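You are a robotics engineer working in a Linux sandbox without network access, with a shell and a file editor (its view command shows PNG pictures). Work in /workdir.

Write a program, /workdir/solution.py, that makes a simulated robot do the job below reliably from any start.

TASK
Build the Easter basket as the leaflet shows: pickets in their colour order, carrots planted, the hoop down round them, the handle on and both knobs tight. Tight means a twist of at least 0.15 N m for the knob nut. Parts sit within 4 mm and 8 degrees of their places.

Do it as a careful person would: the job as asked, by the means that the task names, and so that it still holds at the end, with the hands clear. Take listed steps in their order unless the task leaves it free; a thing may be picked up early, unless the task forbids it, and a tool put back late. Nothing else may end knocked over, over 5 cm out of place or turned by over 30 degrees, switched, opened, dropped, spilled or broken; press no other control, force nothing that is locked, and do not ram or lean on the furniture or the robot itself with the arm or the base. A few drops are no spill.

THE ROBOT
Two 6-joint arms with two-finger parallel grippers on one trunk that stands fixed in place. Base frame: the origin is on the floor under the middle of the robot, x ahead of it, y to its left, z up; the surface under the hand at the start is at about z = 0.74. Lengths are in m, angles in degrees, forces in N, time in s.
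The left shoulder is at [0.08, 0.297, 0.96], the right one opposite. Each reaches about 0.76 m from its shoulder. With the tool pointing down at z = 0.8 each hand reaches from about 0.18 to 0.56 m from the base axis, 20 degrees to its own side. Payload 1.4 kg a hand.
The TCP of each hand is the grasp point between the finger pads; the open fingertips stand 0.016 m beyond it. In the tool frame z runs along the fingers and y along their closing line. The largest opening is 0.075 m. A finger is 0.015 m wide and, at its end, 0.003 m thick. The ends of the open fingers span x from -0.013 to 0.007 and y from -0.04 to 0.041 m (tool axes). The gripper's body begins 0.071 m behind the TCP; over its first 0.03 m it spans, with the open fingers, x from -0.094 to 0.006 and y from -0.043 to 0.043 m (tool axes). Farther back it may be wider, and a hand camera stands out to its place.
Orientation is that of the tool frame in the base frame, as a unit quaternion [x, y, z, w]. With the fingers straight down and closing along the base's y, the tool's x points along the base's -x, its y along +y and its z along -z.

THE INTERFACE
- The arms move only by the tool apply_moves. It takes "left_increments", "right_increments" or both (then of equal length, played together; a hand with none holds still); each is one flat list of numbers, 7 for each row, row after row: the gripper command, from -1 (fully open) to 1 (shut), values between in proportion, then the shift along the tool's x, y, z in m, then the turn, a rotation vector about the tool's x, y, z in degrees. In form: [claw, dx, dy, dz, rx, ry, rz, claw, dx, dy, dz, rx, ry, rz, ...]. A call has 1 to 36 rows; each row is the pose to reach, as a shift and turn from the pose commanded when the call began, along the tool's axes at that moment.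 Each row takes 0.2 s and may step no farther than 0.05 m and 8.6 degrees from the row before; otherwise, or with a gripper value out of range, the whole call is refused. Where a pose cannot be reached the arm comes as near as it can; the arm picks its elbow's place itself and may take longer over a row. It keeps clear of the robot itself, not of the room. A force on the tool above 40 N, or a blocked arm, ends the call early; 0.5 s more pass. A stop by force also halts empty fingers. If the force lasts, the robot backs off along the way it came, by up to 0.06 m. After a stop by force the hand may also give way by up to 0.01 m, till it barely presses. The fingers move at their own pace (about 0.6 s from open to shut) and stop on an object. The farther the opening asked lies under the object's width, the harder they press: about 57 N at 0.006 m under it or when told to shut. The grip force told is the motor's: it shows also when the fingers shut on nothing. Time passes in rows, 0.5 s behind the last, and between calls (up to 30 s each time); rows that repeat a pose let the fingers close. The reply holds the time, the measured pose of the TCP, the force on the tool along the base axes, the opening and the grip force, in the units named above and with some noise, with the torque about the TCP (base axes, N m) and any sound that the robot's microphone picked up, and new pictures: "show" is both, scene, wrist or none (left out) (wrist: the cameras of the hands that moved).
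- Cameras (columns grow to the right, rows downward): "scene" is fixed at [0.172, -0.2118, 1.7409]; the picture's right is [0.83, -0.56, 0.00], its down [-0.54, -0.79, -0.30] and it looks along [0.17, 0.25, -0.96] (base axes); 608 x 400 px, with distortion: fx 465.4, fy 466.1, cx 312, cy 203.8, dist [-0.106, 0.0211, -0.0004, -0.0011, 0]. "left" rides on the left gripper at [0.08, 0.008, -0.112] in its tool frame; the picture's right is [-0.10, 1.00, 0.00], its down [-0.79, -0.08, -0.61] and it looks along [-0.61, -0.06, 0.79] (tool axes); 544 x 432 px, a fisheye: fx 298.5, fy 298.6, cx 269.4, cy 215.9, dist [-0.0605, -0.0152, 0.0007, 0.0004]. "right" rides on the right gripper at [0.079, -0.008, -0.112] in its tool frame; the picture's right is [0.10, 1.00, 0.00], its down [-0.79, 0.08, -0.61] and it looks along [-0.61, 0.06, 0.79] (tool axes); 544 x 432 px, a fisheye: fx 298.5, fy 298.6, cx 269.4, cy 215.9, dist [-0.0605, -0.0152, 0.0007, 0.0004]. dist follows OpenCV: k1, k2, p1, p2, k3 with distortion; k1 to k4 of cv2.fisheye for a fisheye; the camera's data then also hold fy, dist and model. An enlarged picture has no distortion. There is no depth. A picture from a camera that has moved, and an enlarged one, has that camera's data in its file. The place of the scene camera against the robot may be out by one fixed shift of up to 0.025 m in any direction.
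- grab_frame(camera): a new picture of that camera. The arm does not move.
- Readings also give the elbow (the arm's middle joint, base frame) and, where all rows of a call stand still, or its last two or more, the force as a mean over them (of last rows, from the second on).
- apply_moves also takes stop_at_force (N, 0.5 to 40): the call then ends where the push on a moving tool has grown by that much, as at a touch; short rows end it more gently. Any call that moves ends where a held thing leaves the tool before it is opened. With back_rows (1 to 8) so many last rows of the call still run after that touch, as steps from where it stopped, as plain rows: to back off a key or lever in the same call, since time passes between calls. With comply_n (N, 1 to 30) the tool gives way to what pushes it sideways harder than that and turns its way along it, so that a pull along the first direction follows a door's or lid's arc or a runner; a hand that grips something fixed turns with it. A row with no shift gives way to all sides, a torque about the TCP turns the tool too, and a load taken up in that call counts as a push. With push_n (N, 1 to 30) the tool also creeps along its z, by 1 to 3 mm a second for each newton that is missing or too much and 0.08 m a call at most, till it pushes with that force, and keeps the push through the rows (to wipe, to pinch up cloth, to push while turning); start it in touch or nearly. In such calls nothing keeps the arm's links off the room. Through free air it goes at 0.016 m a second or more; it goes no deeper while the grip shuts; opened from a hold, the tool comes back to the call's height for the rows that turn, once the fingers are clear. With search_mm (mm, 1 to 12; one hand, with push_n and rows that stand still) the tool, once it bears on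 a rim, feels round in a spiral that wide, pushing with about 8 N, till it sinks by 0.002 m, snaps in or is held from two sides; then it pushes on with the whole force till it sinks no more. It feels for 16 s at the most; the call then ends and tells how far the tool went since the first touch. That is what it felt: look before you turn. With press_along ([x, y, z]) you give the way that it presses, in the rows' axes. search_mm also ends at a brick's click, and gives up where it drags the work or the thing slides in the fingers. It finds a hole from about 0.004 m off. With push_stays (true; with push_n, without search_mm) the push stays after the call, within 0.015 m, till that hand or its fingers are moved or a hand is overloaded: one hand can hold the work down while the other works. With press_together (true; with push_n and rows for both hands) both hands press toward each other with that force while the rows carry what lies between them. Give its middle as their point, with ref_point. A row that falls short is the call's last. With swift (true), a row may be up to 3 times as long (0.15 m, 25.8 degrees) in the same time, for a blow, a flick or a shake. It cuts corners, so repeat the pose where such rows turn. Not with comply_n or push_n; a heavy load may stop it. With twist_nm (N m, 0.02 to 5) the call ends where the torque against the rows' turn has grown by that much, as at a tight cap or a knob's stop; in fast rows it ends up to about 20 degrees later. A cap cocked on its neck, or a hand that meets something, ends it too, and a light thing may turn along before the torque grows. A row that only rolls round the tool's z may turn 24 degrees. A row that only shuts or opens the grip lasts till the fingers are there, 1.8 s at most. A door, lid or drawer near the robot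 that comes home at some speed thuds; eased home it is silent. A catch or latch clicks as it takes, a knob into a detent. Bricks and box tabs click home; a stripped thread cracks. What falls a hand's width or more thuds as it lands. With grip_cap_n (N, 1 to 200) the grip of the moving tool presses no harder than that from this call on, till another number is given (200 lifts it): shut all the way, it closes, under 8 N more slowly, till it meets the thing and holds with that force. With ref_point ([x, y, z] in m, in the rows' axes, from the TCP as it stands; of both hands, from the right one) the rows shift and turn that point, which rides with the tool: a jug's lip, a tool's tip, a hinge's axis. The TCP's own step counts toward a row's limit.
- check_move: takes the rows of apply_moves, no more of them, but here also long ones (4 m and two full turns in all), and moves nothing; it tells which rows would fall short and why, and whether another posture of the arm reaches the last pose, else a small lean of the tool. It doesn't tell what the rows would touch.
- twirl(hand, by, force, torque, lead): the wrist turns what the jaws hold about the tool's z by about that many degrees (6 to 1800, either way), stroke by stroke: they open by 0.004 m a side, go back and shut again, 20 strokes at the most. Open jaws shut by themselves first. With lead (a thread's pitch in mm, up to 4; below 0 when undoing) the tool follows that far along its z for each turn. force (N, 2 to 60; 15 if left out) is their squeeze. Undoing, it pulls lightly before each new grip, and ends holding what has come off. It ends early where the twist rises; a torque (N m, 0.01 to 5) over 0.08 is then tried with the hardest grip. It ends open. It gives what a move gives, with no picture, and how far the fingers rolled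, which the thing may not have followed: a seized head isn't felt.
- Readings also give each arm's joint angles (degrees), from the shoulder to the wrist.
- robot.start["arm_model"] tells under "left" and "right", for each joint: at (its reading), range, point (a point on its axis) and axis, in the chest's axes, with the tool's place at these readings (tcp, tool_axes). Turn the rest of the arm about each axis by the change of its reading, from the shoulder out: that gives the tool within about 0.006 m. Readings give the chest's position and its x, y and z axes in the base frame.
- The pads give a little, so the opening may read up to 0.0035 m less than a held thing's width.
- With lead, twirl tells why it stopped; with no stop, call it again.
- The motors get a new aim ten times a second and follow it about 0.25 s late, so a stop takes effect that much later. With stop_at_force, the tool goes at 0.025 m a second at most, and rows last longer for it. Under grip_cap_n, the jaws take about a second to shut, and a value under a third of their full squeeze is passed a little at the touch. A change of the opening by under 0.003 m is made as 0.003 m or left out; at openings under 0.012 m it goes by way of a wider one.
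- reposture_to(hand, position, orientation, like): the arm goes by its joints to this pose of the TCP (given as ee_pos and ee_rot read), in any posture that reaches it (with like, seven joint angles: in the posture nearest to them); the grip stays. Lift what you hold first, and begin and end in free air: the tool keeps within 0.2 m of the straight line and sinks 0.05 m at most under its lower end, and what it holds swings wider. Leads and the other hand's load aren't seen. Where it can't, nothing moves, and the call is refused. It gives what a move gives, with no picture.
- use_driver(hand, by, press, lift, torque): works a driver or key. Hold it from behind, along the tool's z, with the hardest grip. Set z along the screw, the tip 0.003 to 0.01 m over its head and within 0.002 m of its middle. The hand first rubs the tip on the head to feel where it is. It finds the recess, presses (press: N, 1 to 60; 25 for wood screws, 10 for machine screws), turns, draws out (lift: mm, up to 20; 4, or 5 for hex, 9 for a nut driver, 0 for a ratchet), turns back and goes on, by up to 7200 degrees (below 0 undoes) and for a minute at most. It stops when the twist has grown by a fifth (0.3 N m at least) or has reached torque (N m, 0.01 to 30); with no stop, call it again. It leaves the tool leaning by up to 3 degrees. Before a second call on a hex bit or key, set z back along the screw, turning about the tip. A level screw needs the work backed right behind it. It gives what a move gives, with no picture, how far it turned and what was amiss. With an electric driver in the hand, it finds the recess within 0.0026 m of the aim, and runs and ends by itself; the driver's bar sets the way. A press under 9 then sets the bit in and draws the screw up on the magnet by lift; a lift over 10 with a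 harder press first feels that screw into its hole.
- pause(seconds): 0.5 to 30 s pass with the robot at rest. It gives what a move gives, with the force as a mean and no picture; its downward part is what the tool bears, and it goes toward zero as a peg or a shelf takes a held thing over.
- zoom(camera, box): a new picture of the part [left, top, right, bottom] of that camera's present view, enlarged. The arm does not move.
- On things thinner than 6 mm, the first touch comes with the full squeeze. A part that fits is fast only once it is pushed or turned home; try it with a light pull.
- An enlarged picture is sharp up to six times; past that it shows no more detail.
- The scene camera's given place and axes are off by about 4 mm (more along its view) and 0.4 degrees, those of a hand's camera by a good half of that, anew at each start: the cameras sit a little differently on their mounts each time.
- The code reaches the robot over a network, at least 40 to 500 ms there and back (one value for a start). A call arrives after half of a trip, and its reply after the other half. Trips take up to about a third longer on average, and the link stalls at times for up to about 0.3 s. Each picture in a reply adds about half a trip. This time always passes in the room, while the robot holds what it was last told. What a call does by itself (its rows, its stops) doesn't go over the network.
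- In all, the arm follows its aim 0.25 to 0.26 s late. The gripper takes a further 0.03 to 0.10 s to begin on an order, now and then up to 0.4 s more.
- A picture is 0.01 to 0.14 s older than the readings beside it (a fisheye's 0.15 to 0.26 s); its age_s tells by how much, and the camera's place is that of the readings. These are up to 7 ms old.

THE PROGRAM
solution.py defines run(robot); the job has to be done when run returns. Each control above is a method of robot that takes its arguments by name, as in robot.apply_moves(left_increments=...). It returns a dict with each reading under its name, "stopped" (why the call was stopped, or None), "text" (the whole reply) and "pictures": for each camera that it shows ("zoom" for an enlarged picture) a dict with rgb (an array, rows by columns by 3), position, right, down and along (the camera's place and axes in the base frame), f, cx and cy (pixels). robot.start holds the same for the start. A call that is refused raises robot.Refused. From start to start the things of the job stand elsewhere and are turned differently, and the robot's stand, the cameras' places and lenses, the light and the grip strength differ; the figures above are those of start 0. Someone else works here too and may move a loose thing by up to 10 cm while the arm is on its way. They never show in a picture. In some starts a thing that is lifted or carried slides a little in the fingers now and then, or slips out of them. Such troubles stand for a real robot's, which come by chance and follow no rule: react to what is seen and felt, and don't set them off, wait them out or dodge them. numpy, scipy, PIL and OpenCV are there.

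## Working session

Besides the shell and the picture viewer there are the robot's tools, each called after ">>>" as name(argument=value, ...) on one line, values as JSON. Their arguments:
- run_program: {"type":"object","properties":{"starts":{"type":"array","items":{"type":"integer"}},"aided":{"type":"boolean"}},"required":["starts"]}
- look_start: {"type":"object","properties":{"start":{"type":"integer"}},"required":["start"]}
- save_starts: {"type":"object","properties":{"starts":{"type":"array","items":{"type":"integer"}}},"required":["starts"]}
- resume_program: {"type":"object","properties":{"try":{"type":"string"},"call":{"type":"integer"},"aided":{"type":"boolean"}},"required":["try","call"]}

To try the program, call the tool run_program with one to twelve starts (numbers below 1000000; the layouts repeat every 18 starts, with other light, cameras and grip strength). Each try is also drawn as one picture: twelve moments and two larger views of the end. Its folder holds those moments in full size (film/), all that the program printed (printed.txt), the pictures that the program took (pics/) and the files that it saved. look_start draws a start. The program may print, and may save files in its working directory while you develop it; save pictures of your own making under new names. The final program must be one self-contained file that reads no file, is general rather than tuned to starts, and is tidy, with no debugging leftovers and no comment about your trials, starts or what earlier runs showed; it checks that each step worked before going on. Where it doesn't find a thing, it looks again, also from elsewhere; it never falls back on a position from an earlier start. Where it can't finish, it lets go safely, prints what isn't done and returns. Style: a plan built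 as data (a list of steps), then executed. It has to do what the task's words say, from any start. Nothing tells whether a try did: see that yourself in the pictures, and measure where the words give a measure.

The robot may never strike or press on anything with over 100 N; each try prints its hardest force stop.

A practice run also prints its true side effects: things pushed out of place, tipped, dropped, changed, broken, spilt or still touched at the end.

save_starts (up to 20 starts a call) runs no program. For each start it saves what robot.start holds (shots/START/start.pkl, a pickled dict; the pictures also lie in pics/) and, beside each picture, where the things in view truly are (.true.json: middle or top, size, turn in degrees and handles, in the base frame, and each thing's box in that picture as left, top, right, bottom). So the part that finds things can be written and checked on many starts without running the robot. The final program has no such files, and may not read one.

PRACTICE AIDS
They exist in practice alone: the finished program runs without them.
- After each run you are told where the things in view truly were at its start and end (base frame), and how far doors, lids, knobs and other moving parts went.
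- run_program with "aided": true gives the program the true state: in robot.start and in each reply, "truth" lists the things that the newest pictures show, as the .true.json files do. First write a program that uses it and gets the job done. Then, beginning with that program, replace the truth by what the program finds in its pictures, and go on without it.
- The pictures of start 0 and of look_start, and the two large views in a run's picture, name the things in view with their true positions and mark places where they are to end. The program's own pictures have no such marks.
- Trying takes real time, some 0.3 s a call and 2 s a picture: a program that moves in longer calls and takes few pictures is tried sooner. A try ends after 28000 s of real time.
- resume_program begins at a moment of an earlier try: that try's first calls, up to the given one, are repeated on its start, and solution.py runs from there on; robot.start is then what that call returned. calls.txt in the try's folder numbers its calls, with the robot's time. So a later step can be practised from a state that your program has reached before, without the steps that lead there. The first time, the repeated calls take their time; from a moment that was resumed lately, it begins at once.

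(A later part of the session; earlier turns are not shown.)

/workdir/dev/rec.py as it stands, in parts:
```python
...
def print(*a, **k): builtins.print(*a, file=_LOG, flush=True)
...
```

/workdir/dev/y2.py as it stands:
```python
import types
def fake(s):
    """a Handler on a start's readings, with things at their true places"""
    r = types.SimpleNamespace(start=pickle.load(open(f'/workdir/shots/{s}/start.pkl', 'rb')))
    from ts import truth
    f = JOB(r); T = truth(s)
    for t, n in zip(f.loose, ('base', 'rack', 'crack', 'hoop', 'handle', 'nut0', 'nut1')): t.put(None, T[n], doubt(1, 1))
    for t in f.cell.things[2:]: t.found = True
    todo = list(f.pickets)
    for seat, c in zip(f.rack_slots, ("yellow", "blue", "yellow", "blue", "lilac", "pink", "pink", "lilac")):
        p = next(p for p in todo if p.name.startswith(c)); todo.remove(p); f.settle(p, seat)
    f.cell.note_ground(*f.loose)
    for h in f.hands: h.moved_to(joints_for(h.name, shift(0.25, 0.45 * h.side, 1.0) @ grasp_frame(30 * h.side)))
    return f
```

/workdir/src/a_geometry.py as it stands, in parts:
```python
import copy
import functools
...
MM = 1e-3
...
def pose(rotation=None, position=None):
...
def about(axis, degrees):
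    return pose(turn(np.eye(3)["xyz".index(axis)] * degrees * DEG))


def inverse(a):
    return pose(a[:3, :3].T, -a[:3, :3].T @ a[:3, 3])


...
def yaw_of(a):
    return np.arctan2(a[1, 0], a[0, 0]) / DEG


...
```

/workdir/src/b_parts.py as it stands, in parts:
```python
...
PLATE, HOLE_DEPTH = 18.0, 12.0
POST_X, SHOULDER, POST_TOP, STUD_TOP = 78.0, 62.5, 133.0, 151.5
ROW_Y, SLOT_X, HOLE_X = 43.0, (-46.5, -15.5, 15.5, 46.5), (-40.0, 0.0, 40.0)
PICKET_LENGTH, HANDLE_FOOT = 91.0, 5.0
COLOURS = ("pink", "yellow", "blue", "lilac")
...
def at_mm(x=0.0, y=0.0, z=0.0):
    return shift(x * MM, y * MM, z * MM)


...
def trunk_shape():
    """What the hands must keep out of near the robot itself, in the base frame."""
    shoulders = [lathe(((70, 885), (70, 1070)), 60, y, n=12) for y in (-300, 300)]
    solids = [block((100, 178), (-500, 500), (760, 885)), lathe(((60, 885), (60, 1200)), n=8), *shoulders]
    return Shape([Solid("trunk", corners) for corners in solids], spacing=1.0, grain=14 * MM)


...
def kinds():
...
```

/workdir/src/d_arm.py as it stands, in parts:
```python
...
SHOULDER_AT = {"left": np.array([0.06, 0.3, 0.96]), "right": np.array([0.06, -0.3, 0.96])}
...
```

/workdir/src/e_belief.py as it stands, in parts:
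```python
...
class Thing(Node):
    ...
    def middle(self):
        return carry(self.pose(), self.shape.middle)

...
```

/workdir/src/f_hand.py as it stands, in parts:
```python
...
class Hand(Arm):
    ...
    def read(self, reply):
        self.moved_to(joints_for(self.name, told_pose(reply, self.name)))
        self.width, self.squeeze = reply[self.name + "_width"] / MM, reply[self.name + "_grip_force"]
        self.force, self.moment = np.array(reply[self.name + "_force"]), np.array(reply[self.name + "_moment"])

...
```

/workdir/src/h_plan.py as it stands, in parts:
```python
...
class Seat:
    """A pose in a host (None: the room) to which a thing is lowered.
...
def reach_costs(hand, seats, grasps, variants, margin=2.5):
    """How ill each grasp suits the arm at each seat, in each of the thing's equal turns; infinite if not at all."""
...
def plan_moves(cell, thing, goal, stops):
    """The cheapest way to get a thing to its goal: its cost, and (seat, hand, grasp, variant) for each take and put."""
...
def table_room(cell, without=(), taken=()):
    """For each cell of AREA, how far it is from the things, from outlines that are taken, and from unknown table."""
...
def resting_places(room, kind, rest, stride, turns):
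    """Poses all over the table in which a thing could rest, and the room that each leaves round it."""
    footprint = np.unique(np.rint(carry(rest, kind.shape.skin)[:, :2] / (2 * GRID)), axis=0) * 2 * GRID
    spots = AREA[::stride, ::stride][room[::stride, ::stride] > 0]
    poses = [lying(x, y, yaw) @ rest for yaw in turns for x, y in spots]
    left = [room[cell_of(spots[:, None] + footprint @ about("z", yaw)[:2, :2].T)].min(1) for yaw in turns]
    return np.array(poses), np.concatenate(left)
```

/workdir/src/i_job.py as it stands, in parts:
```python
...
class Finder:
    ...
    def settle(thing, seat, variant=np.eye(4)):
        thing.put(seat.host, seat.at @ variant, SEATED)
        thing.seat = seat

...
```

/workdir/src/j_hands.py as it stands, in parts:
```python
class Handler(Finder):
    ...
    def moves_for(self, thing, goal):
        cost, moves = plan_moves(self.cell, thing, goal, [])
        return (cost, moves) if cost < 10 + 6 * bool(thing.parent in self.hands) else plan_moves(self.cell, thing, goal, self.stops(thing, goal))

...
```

View /workdir/v/s.png

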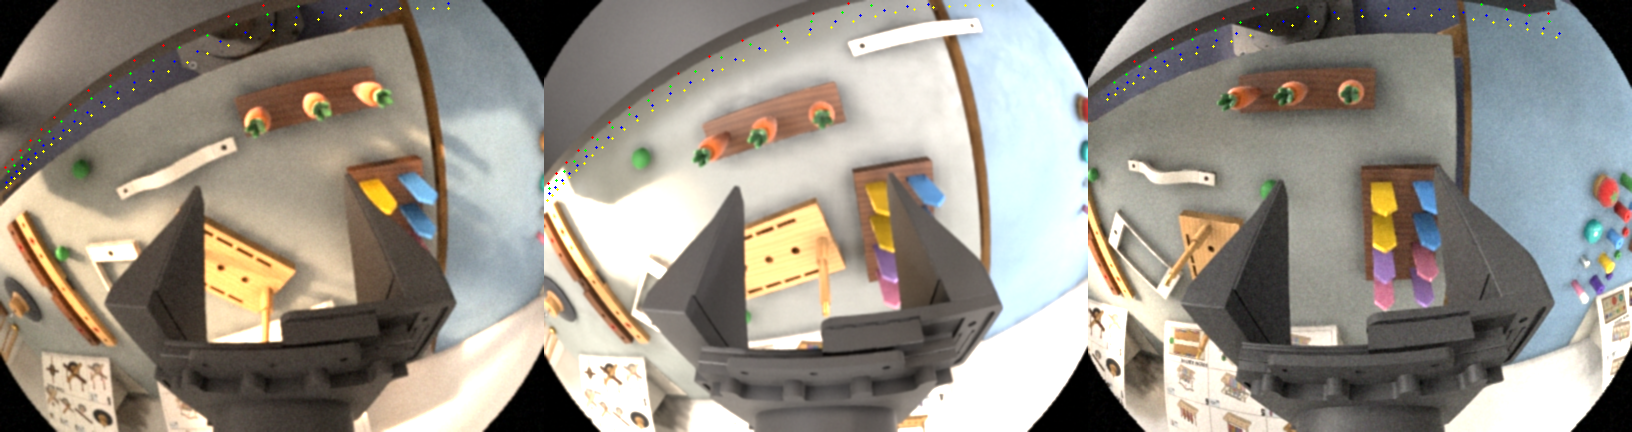

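```bash
cd /workdir && sed -i 's/block((100, 178), (-500, 500), (760, 885))/block((100, 178), (-500, 500), (835, 885))/' src/b_parts.py && cat > src/k_build.py <<'EOF'


# ---------------------------------------------------------------- the plan

Step = collections.namedtuple("Step", "title action parts levels release marks", defaults=((HOLE_DEPTH,), 0.0, ((0, 0, 0),)))
SUNK = PLATE - HOLE_DEPTH
HOLES = ((-POST_X, 0, 0), (POST_X, 0, 0))

PLAN = [
    Step("far row of pickets", "place", [(f"{c} picket", (x, ROW_Y, SUNK)) for c, x in zip(COLOURS[::-1], SLOT_X)]),
    Step("carrots", "place", [("carrot", (x, 0, SUNK)) for x in HOLE_X]),
    Step("near row of pickets", "place", [(f"{c} picket", (x, -ROW_Y, SUNK)) for c, x in zip(COLOURS, SLOT_X)]),
    Step("hoop", "place", [("hoop", (0, 0, SHOULDER))], (STUD_TOP - SHOULDER, POST_TOP - SHOULDER), 27.0, HOLES),
    Step("handle", "place", [("handle", (0, 0, POST_TOP))], (STUD_TOP - POST_TOP,), 0.0, HOLES),
    Step("knobs", "screw_on", [("knob nut", (x, 0, POST_TOP + HANDLE_FOOT)) for x in (-POST_X, POST_X)], (13.5,), 10.0),
]


class Builder(Handler):
    """Works through the plan."""

    def __init__(self, robot, plan):
        super().__init__(robot)
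        self.plan, self.fitted = plan, {}
        self.seats = [[Seat(self.base, at_mm(*at), step.levels, step.release, step.marks, self.cell.kinds[kind])
                       for kind, at in step.parts] for step in plan]
        self.goals = sum(self.seats, [])

    def spare(self, goal):
        return [t for t in self.cell.things if t.kind is goal.kind and t not in self.fitted.values()]

    def awkwardness(self, poses, goals):
        """How ill the base at each of these poses would suit the worst of these goals."""
        worst = np.zeros(len(poses))
        for goal in goals:
            if goal not in self.fitted:
                grasps = [g for g in goal.kind.grasps if g.cost < 1.3 and not g.rough][::1 + goal.kind.round]
                variants = goal.kind.variants[::1 + 3 * goal.kind.round]
                now = [Seat(None, t.pose()) for t in self.spare(goal)]
                then = [Seat(None, at @ goal.at, goal.levels, goal.release) for at in poses]
                costs = []
                for hand in self.hands:
                    taking = reach_costs(hand, now, grasps, variants).min((0, 2))
                    taking = np.minimum(taking, 5 if self.spare(goal)[0] in self.loose else np.inf) - [g.cost for g in grasps]
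                    costs.append((taking + reach_costs(hand, then, grasps, variants).min(2)).min(1))
                worst = np.maximum(worst, np.min(costs, 0))
        return worst

    def station(self, needed, later):
        """A better place for the base, if the arms would ill reach the needed goals where it stands."""
        now = self.awkwardness([self.base.pose()], needed)[0]
        if now < 2.2:
            return None
        poses, room = resting_places(table_room(self.cell, [self.base]), self.base.kind, np.eye(4), 3, range(0, 180, 15))
        poses, room = poses[room > 8 * MM], room[room > 8 * MM]
        cost = self.awkwardness(poses, needed)
        poses, room, cost = (a[cost < min(now - 0.8, 9)] for a in (poses, room, cost))
        if len(poses):
            cost += 4 * np.exp(-room / (12 * MM)) + sum(0.7 * np.minimum(self.awkwardness(poses, goals), 5) for goals in later)
        options = [(extra + plan_moves(self.cell, self.base, Seat(None, at), [])[0] / 2, k, at)
                   for k, (extra, at) in enumerate(sorted(zip(cost, poses), key=lambda pair: pair[0])[:25])]
        return Seat(None, min(options)[2]) if options and np.isfinite(min(options)[0]) else None

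    def face_away(self):
        """The base is the same either way round; its far row is the one farther from the picket rack's arm."""
        away = self.base.pose()[:3, 3] - SHOULDER_AT["left" if self.picket_rack.pose()[1, 3] > 0 else "right"]
        if self.base.pose()[:3, 1] @ away < 0:
            for goal in self.goals:
                goal.at = about("z", 180) @ goal.at @ about("z", 180)

    def next_part(self, goals):
        """The goal farthest from the arm first, so that no neighbour hides it, and the handiest part for it."""
        goal = max(goals, key=lambda g: np.linalg.norm(g.pose()[:3, 3] - SHOULDER_AT["left"]))
        return goal, min(self.spare(goal), key=lambda thing: plan_moves(self.cell, thing, goal, [])[0]
                         + np.linalg.norm(thing.middle() - SHOULDER_AT["left"]))
EOF
sed -i 's/^import copy/import collections\nimport copy/' src/a_geometry.py
python3 - <<'EOF'
s=open('/workdir/src/k_build.py').read()
s=s.replace("""        return goal, min(self.spare(goal), key=lambda thing: plan_moves(self.cell, thing, goal, [])[0]
                         + np.linalg.norm(thing.middle() - SHOULDER_AT["left"]))""","""        return goal, min(self.spare(goal), key=lambda thing: self.moves_for(thing, goal)[0])""")
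open('/workdir/src/k_build.py','w').write(s)
EOF
cat > dev/t6.py <<'EOF'
from dv import *
exec(open('dev/y2.py').read()); JOB=lambda r:Builder(r,PLAN)
for s in map(int,sys.argv[1:]):
    f=fake(s); t=time.time(); out=[]
    for k,(step,goals) in enumerate(zip(PLAN,f.seats)):
        need=goals+(f.seats[5] if k==4 else [])
        st=f.station(need,f.seats[k+1+(k==4):])
        if st:
            c,m=f.moves_for(f.base,st); out.append('[B %s%.1f %.2f %.2f %.0f]'%(m[0][1].name[0],c,*st.at[:2,3],yaw_of(st.at))); f.base.at=st.at@m[1][3]@inverse(m[0][3])
        if k==0: f.face_away()
        while todo:=[g for g in goals if g not in f.fitted]:
            g,th=f.next_part(todo); c,m=f.moves_for(th,g)
            out.append(''.join(x[1].name[0].upper() if x[2].rough else x[1].name[0] for x in m[::2])+'%.0f'%c); f.settle(th,g); f.fitted[g]=th
        out.append('|')
    print(s,' '.join(out),'%.0fs'%(time.time()-t),flush=True)
EOF
export OMP_NUM_THREADS=1 OPENBLAS_NUM_THREADS=1; (timeout 560 python3 dev/t6.py 0 1 2 3 4 5 6 7 8 > /tmp/a.txt 2>&1 &  timeout 560 python3 dev/t6.py 9 10 11 12 13 14 15 16 17 > /tmp/b.txt 2>&1; wait); cat /tmp/a.txt /tmp/b.txt
```

```text
0 l3 l2 l2 l2 | r3 l4 l6 | l2 l2 l1 l1 | r3 | [B r0.7 0.43 -0.17 90] r0 | r-0 r1 | 12s
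1 [B r0.4 0.40 -0.03 105] l1 l2 l0 l0 | r1 r2 r5 | l0 l0 l0 l1 | r1 | r1 | r-0 r1 | 16s
2 l2 l3 l1 l1 | r3 r3 r5 | l1 l1 l0 l4 | r1 | R6 | r-0 r2 | 15s
3 l3 r3 l2 l2 | r1 r2 l6 | l1 l1 l1 l1 | r1 | L11 | r-0 r2 | 14s
4 [B l1.2 0.50 0.10 90] L8 l3 l2 l4 | l3 l2 l6 | L7 l0 l0 Ll8 | [B l1.0 0.50 0.03 75] r4 | [B r1.4 0.48 -0.11 60] r4 | r-0 r4 | 12s
5 l0 l0 l0 l0 | l3 l3 l6 | l0 l1 l0 l0 | r2 | L7 | l1 r3 | 15s
6 [B r1.0 0.49 -0.00 105] l3 l4 l2 l3 | l3 l3 r6 | L7 l1 l1 l7 | r3 | [B r1.0 0.46 -0.24 90] r0 | r-0 r-0 | 12s
7 l1 l1 l1 l0 | l3 l4 l6 | l1 l2 l0 l0 | r3 | [B l0.7 0.44 -0.08 135] r1 | r1 r0 | 11s
8 lr11 lr12 lr13 Lr14 | l3 l3 l6 | l2 l1 l0 l2 | r4 | [B r1.0 0.46 -0.15 90] r0 | r-0 r0 | 12s
9 Ll18 l3 l2 Ll12 | l3 l3 r11 | Ll13 l4 l2 Ll10 | [B r1.9 0.47 -0.11 75] r3 | r2 | r-0 r2 | 17s
10 Ll14 l4 l2 Ll12 | l3 l3 l6 | L10 l3 l1 Ll9 | [B l1.2 0.48 -0.02 75] r3 | r7 | r0 r3 | 14s
11 [B l1.1 0.42 0.01 30] l2 l1 l1 l1 | l1 l2 l6 | l5 l1 l0 l5 | r3 | r3 | l2 r2 | 13s
12 r2 r2 r0 l4 | r1 r2 r6 | l5 r1 l2 l3 | r1 | r2 | r1 r-0 | 8s
13 l4 l5 l3 l5 | r3 l3 r6 | l0 l0 l0 l0 | l2 | [B l0.7 0.34 -0.02 120] L14 | r-0 l-0 | 13s
14 l2 l1 l1 l1 | r1 r3 r6 | l2 l1 l1 l0 | r1 | l5 | r1 r3 | 9s
15 l2 l1 l1 l1 | r1 r3 l6 | l2 l2 l1 l1 | r2 | r1 | r2 r0 | 8s
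16 [B l2.1 0.49 -0.08 150] l6 l2 l2 l6 | r3 l3 l6 | Ll11 l4 l2 Ll10 | r3 | l8 | r2 r0 | 11s
17 l2 l1 l1 l1 | l3 l3 l6 | Ll9 l1 l1 Ll8 | [B l0.7 0.43 -0.03 0] r2 | r3 | r2 r4 | 9s
```

```bash
cd /workdir && ls && wc -l src/*.py dev/*.py && cat build.sh && cat src/a_geometry.py
```

```text
build.sh
dev
pics
runs
sheet.py
shots
solution.py
src
start0
v
   209 src/a_geometry.py
   154 src/b_parts.py
   326 src/c_sight.py
    47 src/d_arm.py
   207 src/e_belief.py
   171 src/f_hand.py
   123 src/g_cell.py
   119 src/h_plan.py
   160 src/i_job.py
   124 src/j_hands.py
    74 src/k_build.py
    16 dev/a1.py
     4 dev/a2.py
    16 dev/a3.py
    20 dev/a4.py
    13 dev/b1.py
    21 dev/b2.py
    19 dev/b3.py
    20 dev/c1.py
    46 dev/c2.py
    13 dev/c3.py
    47 dev/c4.py
    23 dev/cam0.py
    16 dev/d1.py
    38 dev/dv.py
    21 dev/e1.py
    29 dev/e2.py
    30 dev/e3.py
    48 dev/e4.py
    21 dev/f1.py
    21 dev/f2.py
    25 dev/f3.py
    10 dev/g1.py
    11 dev/h1.py
     7 dev/h2.py
     6 dev/h3.py
    17 dev/h4.py
    15 dev/h5.py
    16 dev/h6.py
     9 dev/h7.py
    23 dev/kin0.py
    54 dev/rec.py
    37 dev/setup.py
    32 dev/t1.py
    10 dev/t2.py
    14 dev/t3.py
    11 dev/t4.py
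     8 dev/t5.py
    15 dev/t6.py
    14 dev/t7.py
    11 dev/t8.py
    34 dev/ts.py
    61 dev/x1.py
    28 dev/x2.py
    95 dev/x3.py
    42 dev/x4.py
    16 dev/x5.py
    44 dev/xlib.py
     6 dev/y1.py
    14 dev/y2.py
  2881 total
#!/bin/sh
cd /workdir && cat src/[a-y]_*.py "$@" > solution.py && python3 -c "import ast;ast.parse(open('/workdir/solution.py').read())"
import collections
import copy
import functools
import itertools

import cv2
import numpy as np
from scipy.linalg import block_diag
from scipy.optimize import linear_sum_assignment
from scipy.spatial import ConvexHull, cKDTree
from scipy.spatial.transform import Rotation

MM = 1e-3
DEG = np.pi / 180
TABLE = 0.74
HANDS = ("left", "right")


# ---------------------------------------------------------------- poses

def pose(rotation=None, position=None):
    out = np.eye(4)
    if rotation is not None:
        out[:3, :3] = rotation
    if position is not None:
        out[:3, 3] = position
    return out


def shift(x=0.0, y=0.0, z=0.0):
    return pose(None, (x, y, z))


def turn(vector):
    return cv2.Rodrigues(np.asarray(vector, float))[0]


def turn_vector(rotation):
    return Rotation.from_matrix(rotation).as_rotvec()


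def about(axis, degrees):
    return pose(turn(np.eye(3)["xyz".index(axis)] * degrees * DEG))


def inverse(a):
    return pose(a[:3, :3].T, -a[:3, :3].T @ a[:3, 3])


def carry(a, points):
    return np.asarray(points) @ a[:3, :3].T + a[:3, 3]


def nudged(a, step):
    """The pose a, shifted by step[:3] and turned by step[3:] in its own axes."""
    return a @ pose(turn(step[3:]), step[:3])


def gap(a, b):
    """The step that nudges a into b."""
    d = inverse(a) @ b
    return np.r_[d[:3, 3], turn_vector(d[:3, :3])]


def blend(a, b, part):
    return nudged(a, gap(a, b) * part)


def lying(x, y, yaw, z=TABLE):
    return shift(x, y, z) @ about("z", yaw)


def yaw_of(a):
    return np.arctan2(a[1, 0], a[0, 0]) / DEG


def lean_of(a):
    return np.arccos(np.clip(a[2, 2], -1, 1)) / DEG


def wrapped(degrees, period=360):
    return (degrees + period / 2) % period - period / 2


def unit(v):
    return v / (np.linalg.norm(v, axis=-1, keepdims=True) + 1e-12)


# ---------------------------------------------------------------- shapes

def block(x, y, z):
    return np.array(list(itertools.product(x, y, z)), float)


def ring(radius, z, x=0.0, y=0.0, n=24):
    a = np.arange(n) * 2 * np.pi / n
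    return np.c_[x + radius * np.cos(a), y + radius * np.sin(a), np.full(n, float(z))]


def lathe(profile, x=0.0, y=0.0, n=24):
    return np.vstack([ring(r, z, x, y, n) for r, z in profile])


def extruded(outline, y0, y1):
    return np.array([(x, y, z) for x, z in outline for y in (y0, y1)], float)


def rectangle(x, y, z, length, width):
    corners = ((-1, -1), (1, -1), (1, 1), (-1, 1))
    return np.array([(x + i * length / 2, y + j * width / 2, z) for i, j in corners])


class Solid:
    """A convex piece of one paint, from its corners in mm."""

    def __init__(self, paint, corners):
        self.paint = paint
        hull = ConvexHull(corners * MM)
        self.corners = hull.points[hull.vertices]
        self.planes = np.unique(hull.equations.round(6), axis=0)
        self.middle = (self.corners.min(0) + self.corners.max(0)) / 2
        self.radius = np.linalg.norm(self.corners - self.middle, axis=1).max()
        self.faces, self.edges = hull.points[hull.simplices], []
        normals = hull.equations[:, :3]
        for i, (face, others) in enumerate(zip(hull.simplices, hull.neighbors)):
            for k, j in enumerate(others):
                if i < j and normals[i] @ normals[j] < 0.99999:
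                    self.edges.append((*hull.points[np.delete(face, k)], normals[i], normals[j]))

    def distance(self, points):
        return (points @ self.planes[:, :3].T + self.planes[:, 3]).max(-1)

    def crossing(self, eye, rays, grown):
        """Where the lines eye + t * rays enter and leave the solid, grown by that much."""
        rate = rays @ self.planes[:, :3].T
        t = (grown - self.planes[:, :3] @ eye - self.planes[:, 3]) / np.where(abs(rate) < 1e-9, 1e-9, rate)
        return np.where(rate < 0, t, -np.inf).max(1), np.where(rate >= 0, t, np.inf).min(1)


class Shape:
    """A rigid thing: convex solids, and the rims of upright holes (corners in mm, anticlockwise)."""

    def __init__(self, solids, holes=(), spacing=3 * MM, grain=4 * MM):
        self.solids, self.grain = solids, grain
        rows = []
        for solid in solids:
            for a, b, *faces in solid.edges:
                lower, upper = sorted(faces, key=lambda normal: normal[2])
                crease = solid.paint == "white" and upper[2] > 0.5 and lower[2] < 0.3
                rows += [(p, unit(b - a), upper, lower, solid, crease) for p in self._along(a, b, spacing)]
        outside = len(rows)
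        for solid, rim in holes:
            for a, b in zip(rim * MM, np.roll(rim, -1, 0) * MM):
                wall = np.cross((0, 0, 1), unit(b - a))
                rows += [(p, unit(b - a), (0, 0, 1), wall, solid, True) for p in self._along(a, b, spacing)]
        self.point, self.tangent, self.face, self.other = (np.array([r[k] for r in rows], float) for k in range(4))
        self.owner = np.array([solids.index(r[4]) for r in rows])
        self.rim, self.hole = np.array([r[5] for r in rows]), np.arange(len(rows)) >= outside
        self.paint = np.array([r[4].paint for r in rows])
        self.exposed = np.ones(len(rows), bool)
        for k, solid in enumerate(solids):
            self.exposed &= (self.owner == k) | (solid.distance(self.point) > 0.2 * MM)
        self.corners = np.vstack([s.corners for s in solids])
        self.middle = (self.corners.min(0) + self.corners.max(0)) / 2
        self.size = np.linalg.norm(np.ptp(self.corners, axis=0))

    @staticmethod
    def _along(a, b, spacing):
        n = max(1, round(np.linalg.norm(b - a) / spacing))
        return a + np.outer((np.arange(n) + 0.5) / n, b - a)

    def skin(self):
        """Points all over the surface, about a grain apart."""
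        points = [self.corners]
        for a, b, c in (face for solid in self.solids for face in solid.faces):
            n = int(max(np.linalg.norm(b - a), np.linalg.norm(c - a)) / self.grain) + 1
            u, v = np.nonzero(np.add.outer(np.arange(n + 1), np.arange(n + 1)) <= n)
            points.append(a + np.outer(u, b - a) / n + np.outer(v, c - a) / n)
        points = np.vstack(points)
        return points[np.unique(np.floor(points / self.grain), axis=0, return_index=True)[1]]

    def outline(self, eye):
        """The edge samples that can show against something else, as seen from eye."""
        sight = unit(eye - self.point)
        a, b = (self.face * sight).sum(1), (self.other * sight).sum(1)
        index = np.flatnonzero(self.exposed & np.where(self.rim, (a > 0.2) | ((a * b < 0) & ~self.hole), a * b < 0))
        outward = self.other[index] + self.face[index] * ~(self.rim & (a > 0))[index, None]
        across = unit(np.cross(self.tangent[index], sight[index]))
        return index, across * np.sign((across * outward).sum(1))[:, None]


class Body:
    """Shapes that move together, each at its place in the body's axes."""

    def __init__(self, parts):
        planes = [s.planes @ inverse(at) for shape, at in parts for s in shape.solids]
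        self.planes = np.vstack(planes).astype(np.float32)
        self.first = np.cumsum([0] + [len(p) for p in planes[:-1]])
        self.corners = np.vstack([carry(at, shape.corners) for shape, at in parts])
        self.low, self.high = self.corners.min(0), self.corners.max(0)

    def clearance(self, at, cloud, enough=30 * MM, floor=TABLE):
        """How far the body at that pose stays from the cloud's points and the table."""
        lowest = (self.corners @ at[2, :3]).min() + at[2, 3]
        points = carry(inverse(at), cloud[cloud[:, 2] > lowest - enough])
        points = points[((points > self.low - enough) & (points < self.high + enough)).all(1)]
        distances = self.planes[:, :3] @ points.T.astype(np.float32) + self.planes[:, 3:]
        return min(np.maximum.reduceat(distances, self.first).min(initial=enough), lowest - floor)
```

```bash
cd /workdir && cat src/b_parts.py
```

```text
# ---------------------------------------------------------------- the kit (mm)

PLATE, HOLE_DEPTH = 18.0, 12.0
POST_X, SHOULDER, POST_TOP, STUD_TOP = 78.0, 62.5, 133.0, 151.5
ROW_Y, SLOT_X, HOLE_X = 43.0, (-46.5, -15.5, 15.5, 46.5), (-40.0, 0.0, 40.0)
PICKET_LENGTH, HANDLE_FOOT = 91.0, 5.0
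COLOURS = ("pink", "yellow", "blue", "lilac")
DOWN = pose(np.diag([-1.0, 1.0, -1.0]))


def at_mm(x=0.0, y=0.0, z=0.0):
    return shift(x * MM, y * MM, z * MM)


RACK_SLOTS = [at_mm(x, y, 6) @ about("z", 90) for x in (-66, -22, 22, 66) for y in (-26, 26)]
RACK_HOLES = [at_mm(x, 0, 6) for x in (-56, 0, 56)]


def base_shape():
    plate = Solid("wood", block((-92, 92), (-54, 54), (0, PLATE)))
    solids = [plate]
    for x in (-POST_X, POST_X):
        solids += [Solid("wood", lathe(((8.5, PLATE), (8.5, SHOULDER)), x)),
                   Solid("wood", lathe(((5.2, SHOULDER), (5.2, POST_TOP)), x)),
                   Solid("brass", lathe(((3, POST_TOP), (3, STUD_TOP - 1.5), (2, STUD_TOP - 0.5)), x))]
    holes = [(plate, rectangle(x, y, PLATE, 25.8, 5.7)) for x in SLOT_X for y in (-ROW_Y, ROW_Y)]
    return Shape(solids, holes + [(plate, ring(6, PLATE, x, n=16)) for x in HOLE_X])


def picket_shape(colour):
    outline = ((-12.5, 0), (12.5, 0), (12.5, 77.3), (0, PICKET_LENGTH), (-12.5, 77.3))
    return Shape([Solid(colour, extruded(outline, -2.5, 2.5))], spacing=1.5 * MM)


def hoop_shape():
    ends = [Solid("white", block((s * 64.2, s * 92), (-47, 47), (0, 14))) for s in (-1, 1)]
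    rails = [Solid("white", block((-92, 92), (s * 47, s * 51.5), (0, 14))) for s in (-1, 1)]
    return Shape(ends + rails, [(end, ring(5.9, 14, s * POST_X)) for end, s in zip(ends, (-1, 1))])


def handle_shape():
    ends = [Solid("white", block((s * 62, s * 92), (-9, 9), (0, HANDLE_FOOT))) for s in (-1, 1)]
    xs = np.linspace(-62, 62, 17)
    zs = 29 * np.cos(xs / 62 * np.pi / 2) ** 2
    arch = [Solid("white", extruded(((a, c), (b, d), (a, c + 5), (b, d + 5)), -9, 9))
            for a, b, c, d in zip(xs, xs[1:], zs, zs[1:])]
    return Shape(ends + arch, [(end, ring(3.65, HANDLE_FOOT, s * POST_X)) for end, s in zip(ends, (-1, 1))])


def nut_shape():
    profile = ((9.3, 0), (13.5, 4.6), (13.5, 15.7), (9.75, 21), (4, 23))
    return Shape([Solid("green", lathe(profile, n=32))], spacing=1.5 * MM)


def carrot_shape():
    shape = Shape([Solid("carrot", lathe(((4.8, 9), (10, 45), (11.55, 70.5), (9.5, 77)))),
                   Solid("carrot", lathe(((4.8, 0), (4.8, 9)))),
                   Solid("green", lathe(((5, 77), (10.5, 95), (10.5, 103)), n=10))], spacing=2 * MM)
    shape.exposed &= shape.paint == "carrot"
    return shape


def rack_shape(length, width):
    return Shape([Solid("rack", block((-length / 2, length / 2), (-width / 2, width / 2), (0, 18.7)))])


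def trunk_shape():
    """What the hands must keep out of near the robot itself, in the base frame."""
    shoulders = [lathe(((70, 885), (70, 1070)), 60, y, n=12) for y in (-300, 300)]
    solids = [block((100, 178), (-500, 500), (835, 885)), lathe(((60, 885), (60, 1200)), n=8), *shoulders]
    return Shape([Solid("trunk", corners) for corners in solids], spacing=1.0, grain=14 * MM)


def backdrop_shape():
    """The room that the leaning leaflet may take up behind the kit."""
    return Shape([Solid("leaflet", extruded(((0, 0), (150, 260), (152, 259), (2, 0)), -450, 450))], spacing=1.0, grain=14 * MM)


@functools.lru_cache(maxsize=None)
def hand_shape(opening):
    """The fingers at an opening in mm, the gripper's body, the wrist and the camera, in tool axes."""
    knee, waist, root = ((-21, -4, 0, 5), (6, -10.5, 0, 7.5)), (-48, -28, 2.7, 14), (-48, -60, 4, 24)
    pieces = (((-3, 16, 0, 2.8), (6, 16, 0, 2.8), *knee),
              (*knee, waist, root, (6, -50, 3, 24), (6, -60, 4, 24)),
              (waist, root, (-72, -42, 3, 20), (-96, -47, 4, 24), (-96, -60, 4, 24)))
    corners = [np.array([(x, side * (opening / 2 + y), z) for x, z, *ys in piece for y in ys])
               for side in (-1, 1) for piece in pieces]
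    wide = max(opening / 2 + 24, 37)
    corners += [block((-96, 6), (-wide, wide), (-71, -60)), block((-94, 6), (-43, 43), (-101, -71)),
                lathe(((38, -205), (38, -101)), -44, n=8), block((-10, 70), (-12, 12), (-140, -112)),
                block((68, 104), (-24, 24), (-140, -114))]
    shape = Shape([Solid("finger", c) for c in corners], spacing=2.5 * MM, grain=9 * MM)
    shape.exposed &= (shape.point[:, 2] > -36 * MM) & (shape.point[:, 0] > -45 * MM)
    return shape


def grasp_frame(yaw=0.0, tilt=0.0, roll=0.0):
    """Fingers down, the camera looking toward `yaw`, the tips then swung forward by `tilt` and aside by `roll`."""
    return about("z", yaw) @ about("y", -tilt) @ about("x", roll) @ DOWN


class Grasp:
    """A way to hold a thing: the fingertips reach `past` mm beyond `point`, where it is `width` mm thick."""

    def __init__(self, point, frame, past, width, cost=0.0, soft=False, rough=False):
        self.at = at_mm(*point) @ frame @ at_mm(z=past - 16)
        self.width, self.cost, self.rough = width, cost, rough
        self.open, self.shut, self.approach = width + 14, width - 2.5 if soft else 0, 35.0


class Kind:
    """A sort of thing: its shape, the turns that leave it the same, how it comes to lie and how it is held."""

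    def __init__(self, name, shape, turns, rests=(), grasps=()):
        self.name, self.shape, self.grasps = name, shape, list(grasps)
        self.paint = shape.solids[0].paint
        self.variants = np.array([about("z", a) for a in np.arange(turns) * 360 / turns])
        self.round = turns > 2
        self.rests = [self.grounded(rest) for rest in (np.eye(4), *rests)]
        for grasp in self.grasps:
            x, y, z = carry(inverse(grasp.at), shape.skin).T / MM
            grasp.approach = max(grasp.approach, 30 - z[(abs(x + 3) < 12) & (abs(y) < 20)].min())

    def grounded(self, rest):
        """Turned like that, with its middle over the origin and its lowest point at height 0."""
        x, y, _ = carry(rest, self.shape.middle)
        return shift(-x, -y, -carry(rest, self.shape.corners)[:, 2].min()) @ rest


def kinds():
    tilts = range(0, 50, 5)
    by_faces = [Grasp((0, 0, 77), grasp_frame(0, t), 10, 5, abs(t - 8) / 25) for t in range(-15, 50, 5)]
    by_edges = [Grasp((0, 0, 60), grasp_frame(90, t), 8, 25, abs(t - 10) / 30, rough=True) for t in tilts]
    by_edges += [Grasp((0, 0, 60), grasp_frame(90, t), past, 25, 2, rough=True) for t, past in ((-90, 1.5), (-55, -2), (-45, -3.5), (65, 0.5), (90, 1.5))]
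    made = [Kind(colour + " picket", picket_shape(colour), 2, [about("x", 90)], by_faces + by_edges) for colour in COLOURS]
    made += [
        Kind("carrot", carrot_shape(), 24, [about("x", 83)],
             [Grasp((0, 0, 63), grasp_frame(0, t), 8, 22.5, abs(t - 10) / 30, soft=True) for t in range(-50, 75, 10)]),
        Kind("hoop", hoop_shape(), 2, [],
             [Grasp((0, 49.25, 7), grasp_frame(yaw, t), 4 - t / 12, 4.5, t / 20) for yaw in (0, 180) for t in tilts]),
        Kind("handle", handle_shape(), 2, [about("x", 90), about("x", 180) @ about("y", 21)],
             [Grasp((0, 0, 31.5), grasp_frame(0, t, roll), 9, 18, t / 20 + abs(roll) / 8, rough=roll != 0)
              for t in tilts for roll in (0, -10, 10, -20, 20, -30, 30)]),
        Kind("knob nut", nut_shape(), 24, [about("x", 90), about("x", 180)],
             [Grasp((0, 0, 10), grasp_frame(0, t), 6.5 - t / 15, 27, abs(t - 5) / 20) for t in range(-45, 60, 5)]),
        Kind("base", base_shape(), 2, [],
             [Grasp((POST_X, 0, 118), grasp_frame(yaw, t), 10, 10.4, t / 30) for yaw in range(0, 360, 15) for t in range(0, 60, 10)]),
        Kind("picket rack", rack_shape(170, 100), 2),
        Kind("carrot rack", rack_shape(160, 48), 2),
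        Kind("trunk", trunk_shape(), 1),
        Kind("backdrop", backdrop_shape(), 1)]
    return {kind.name: kind for kind in made}
```

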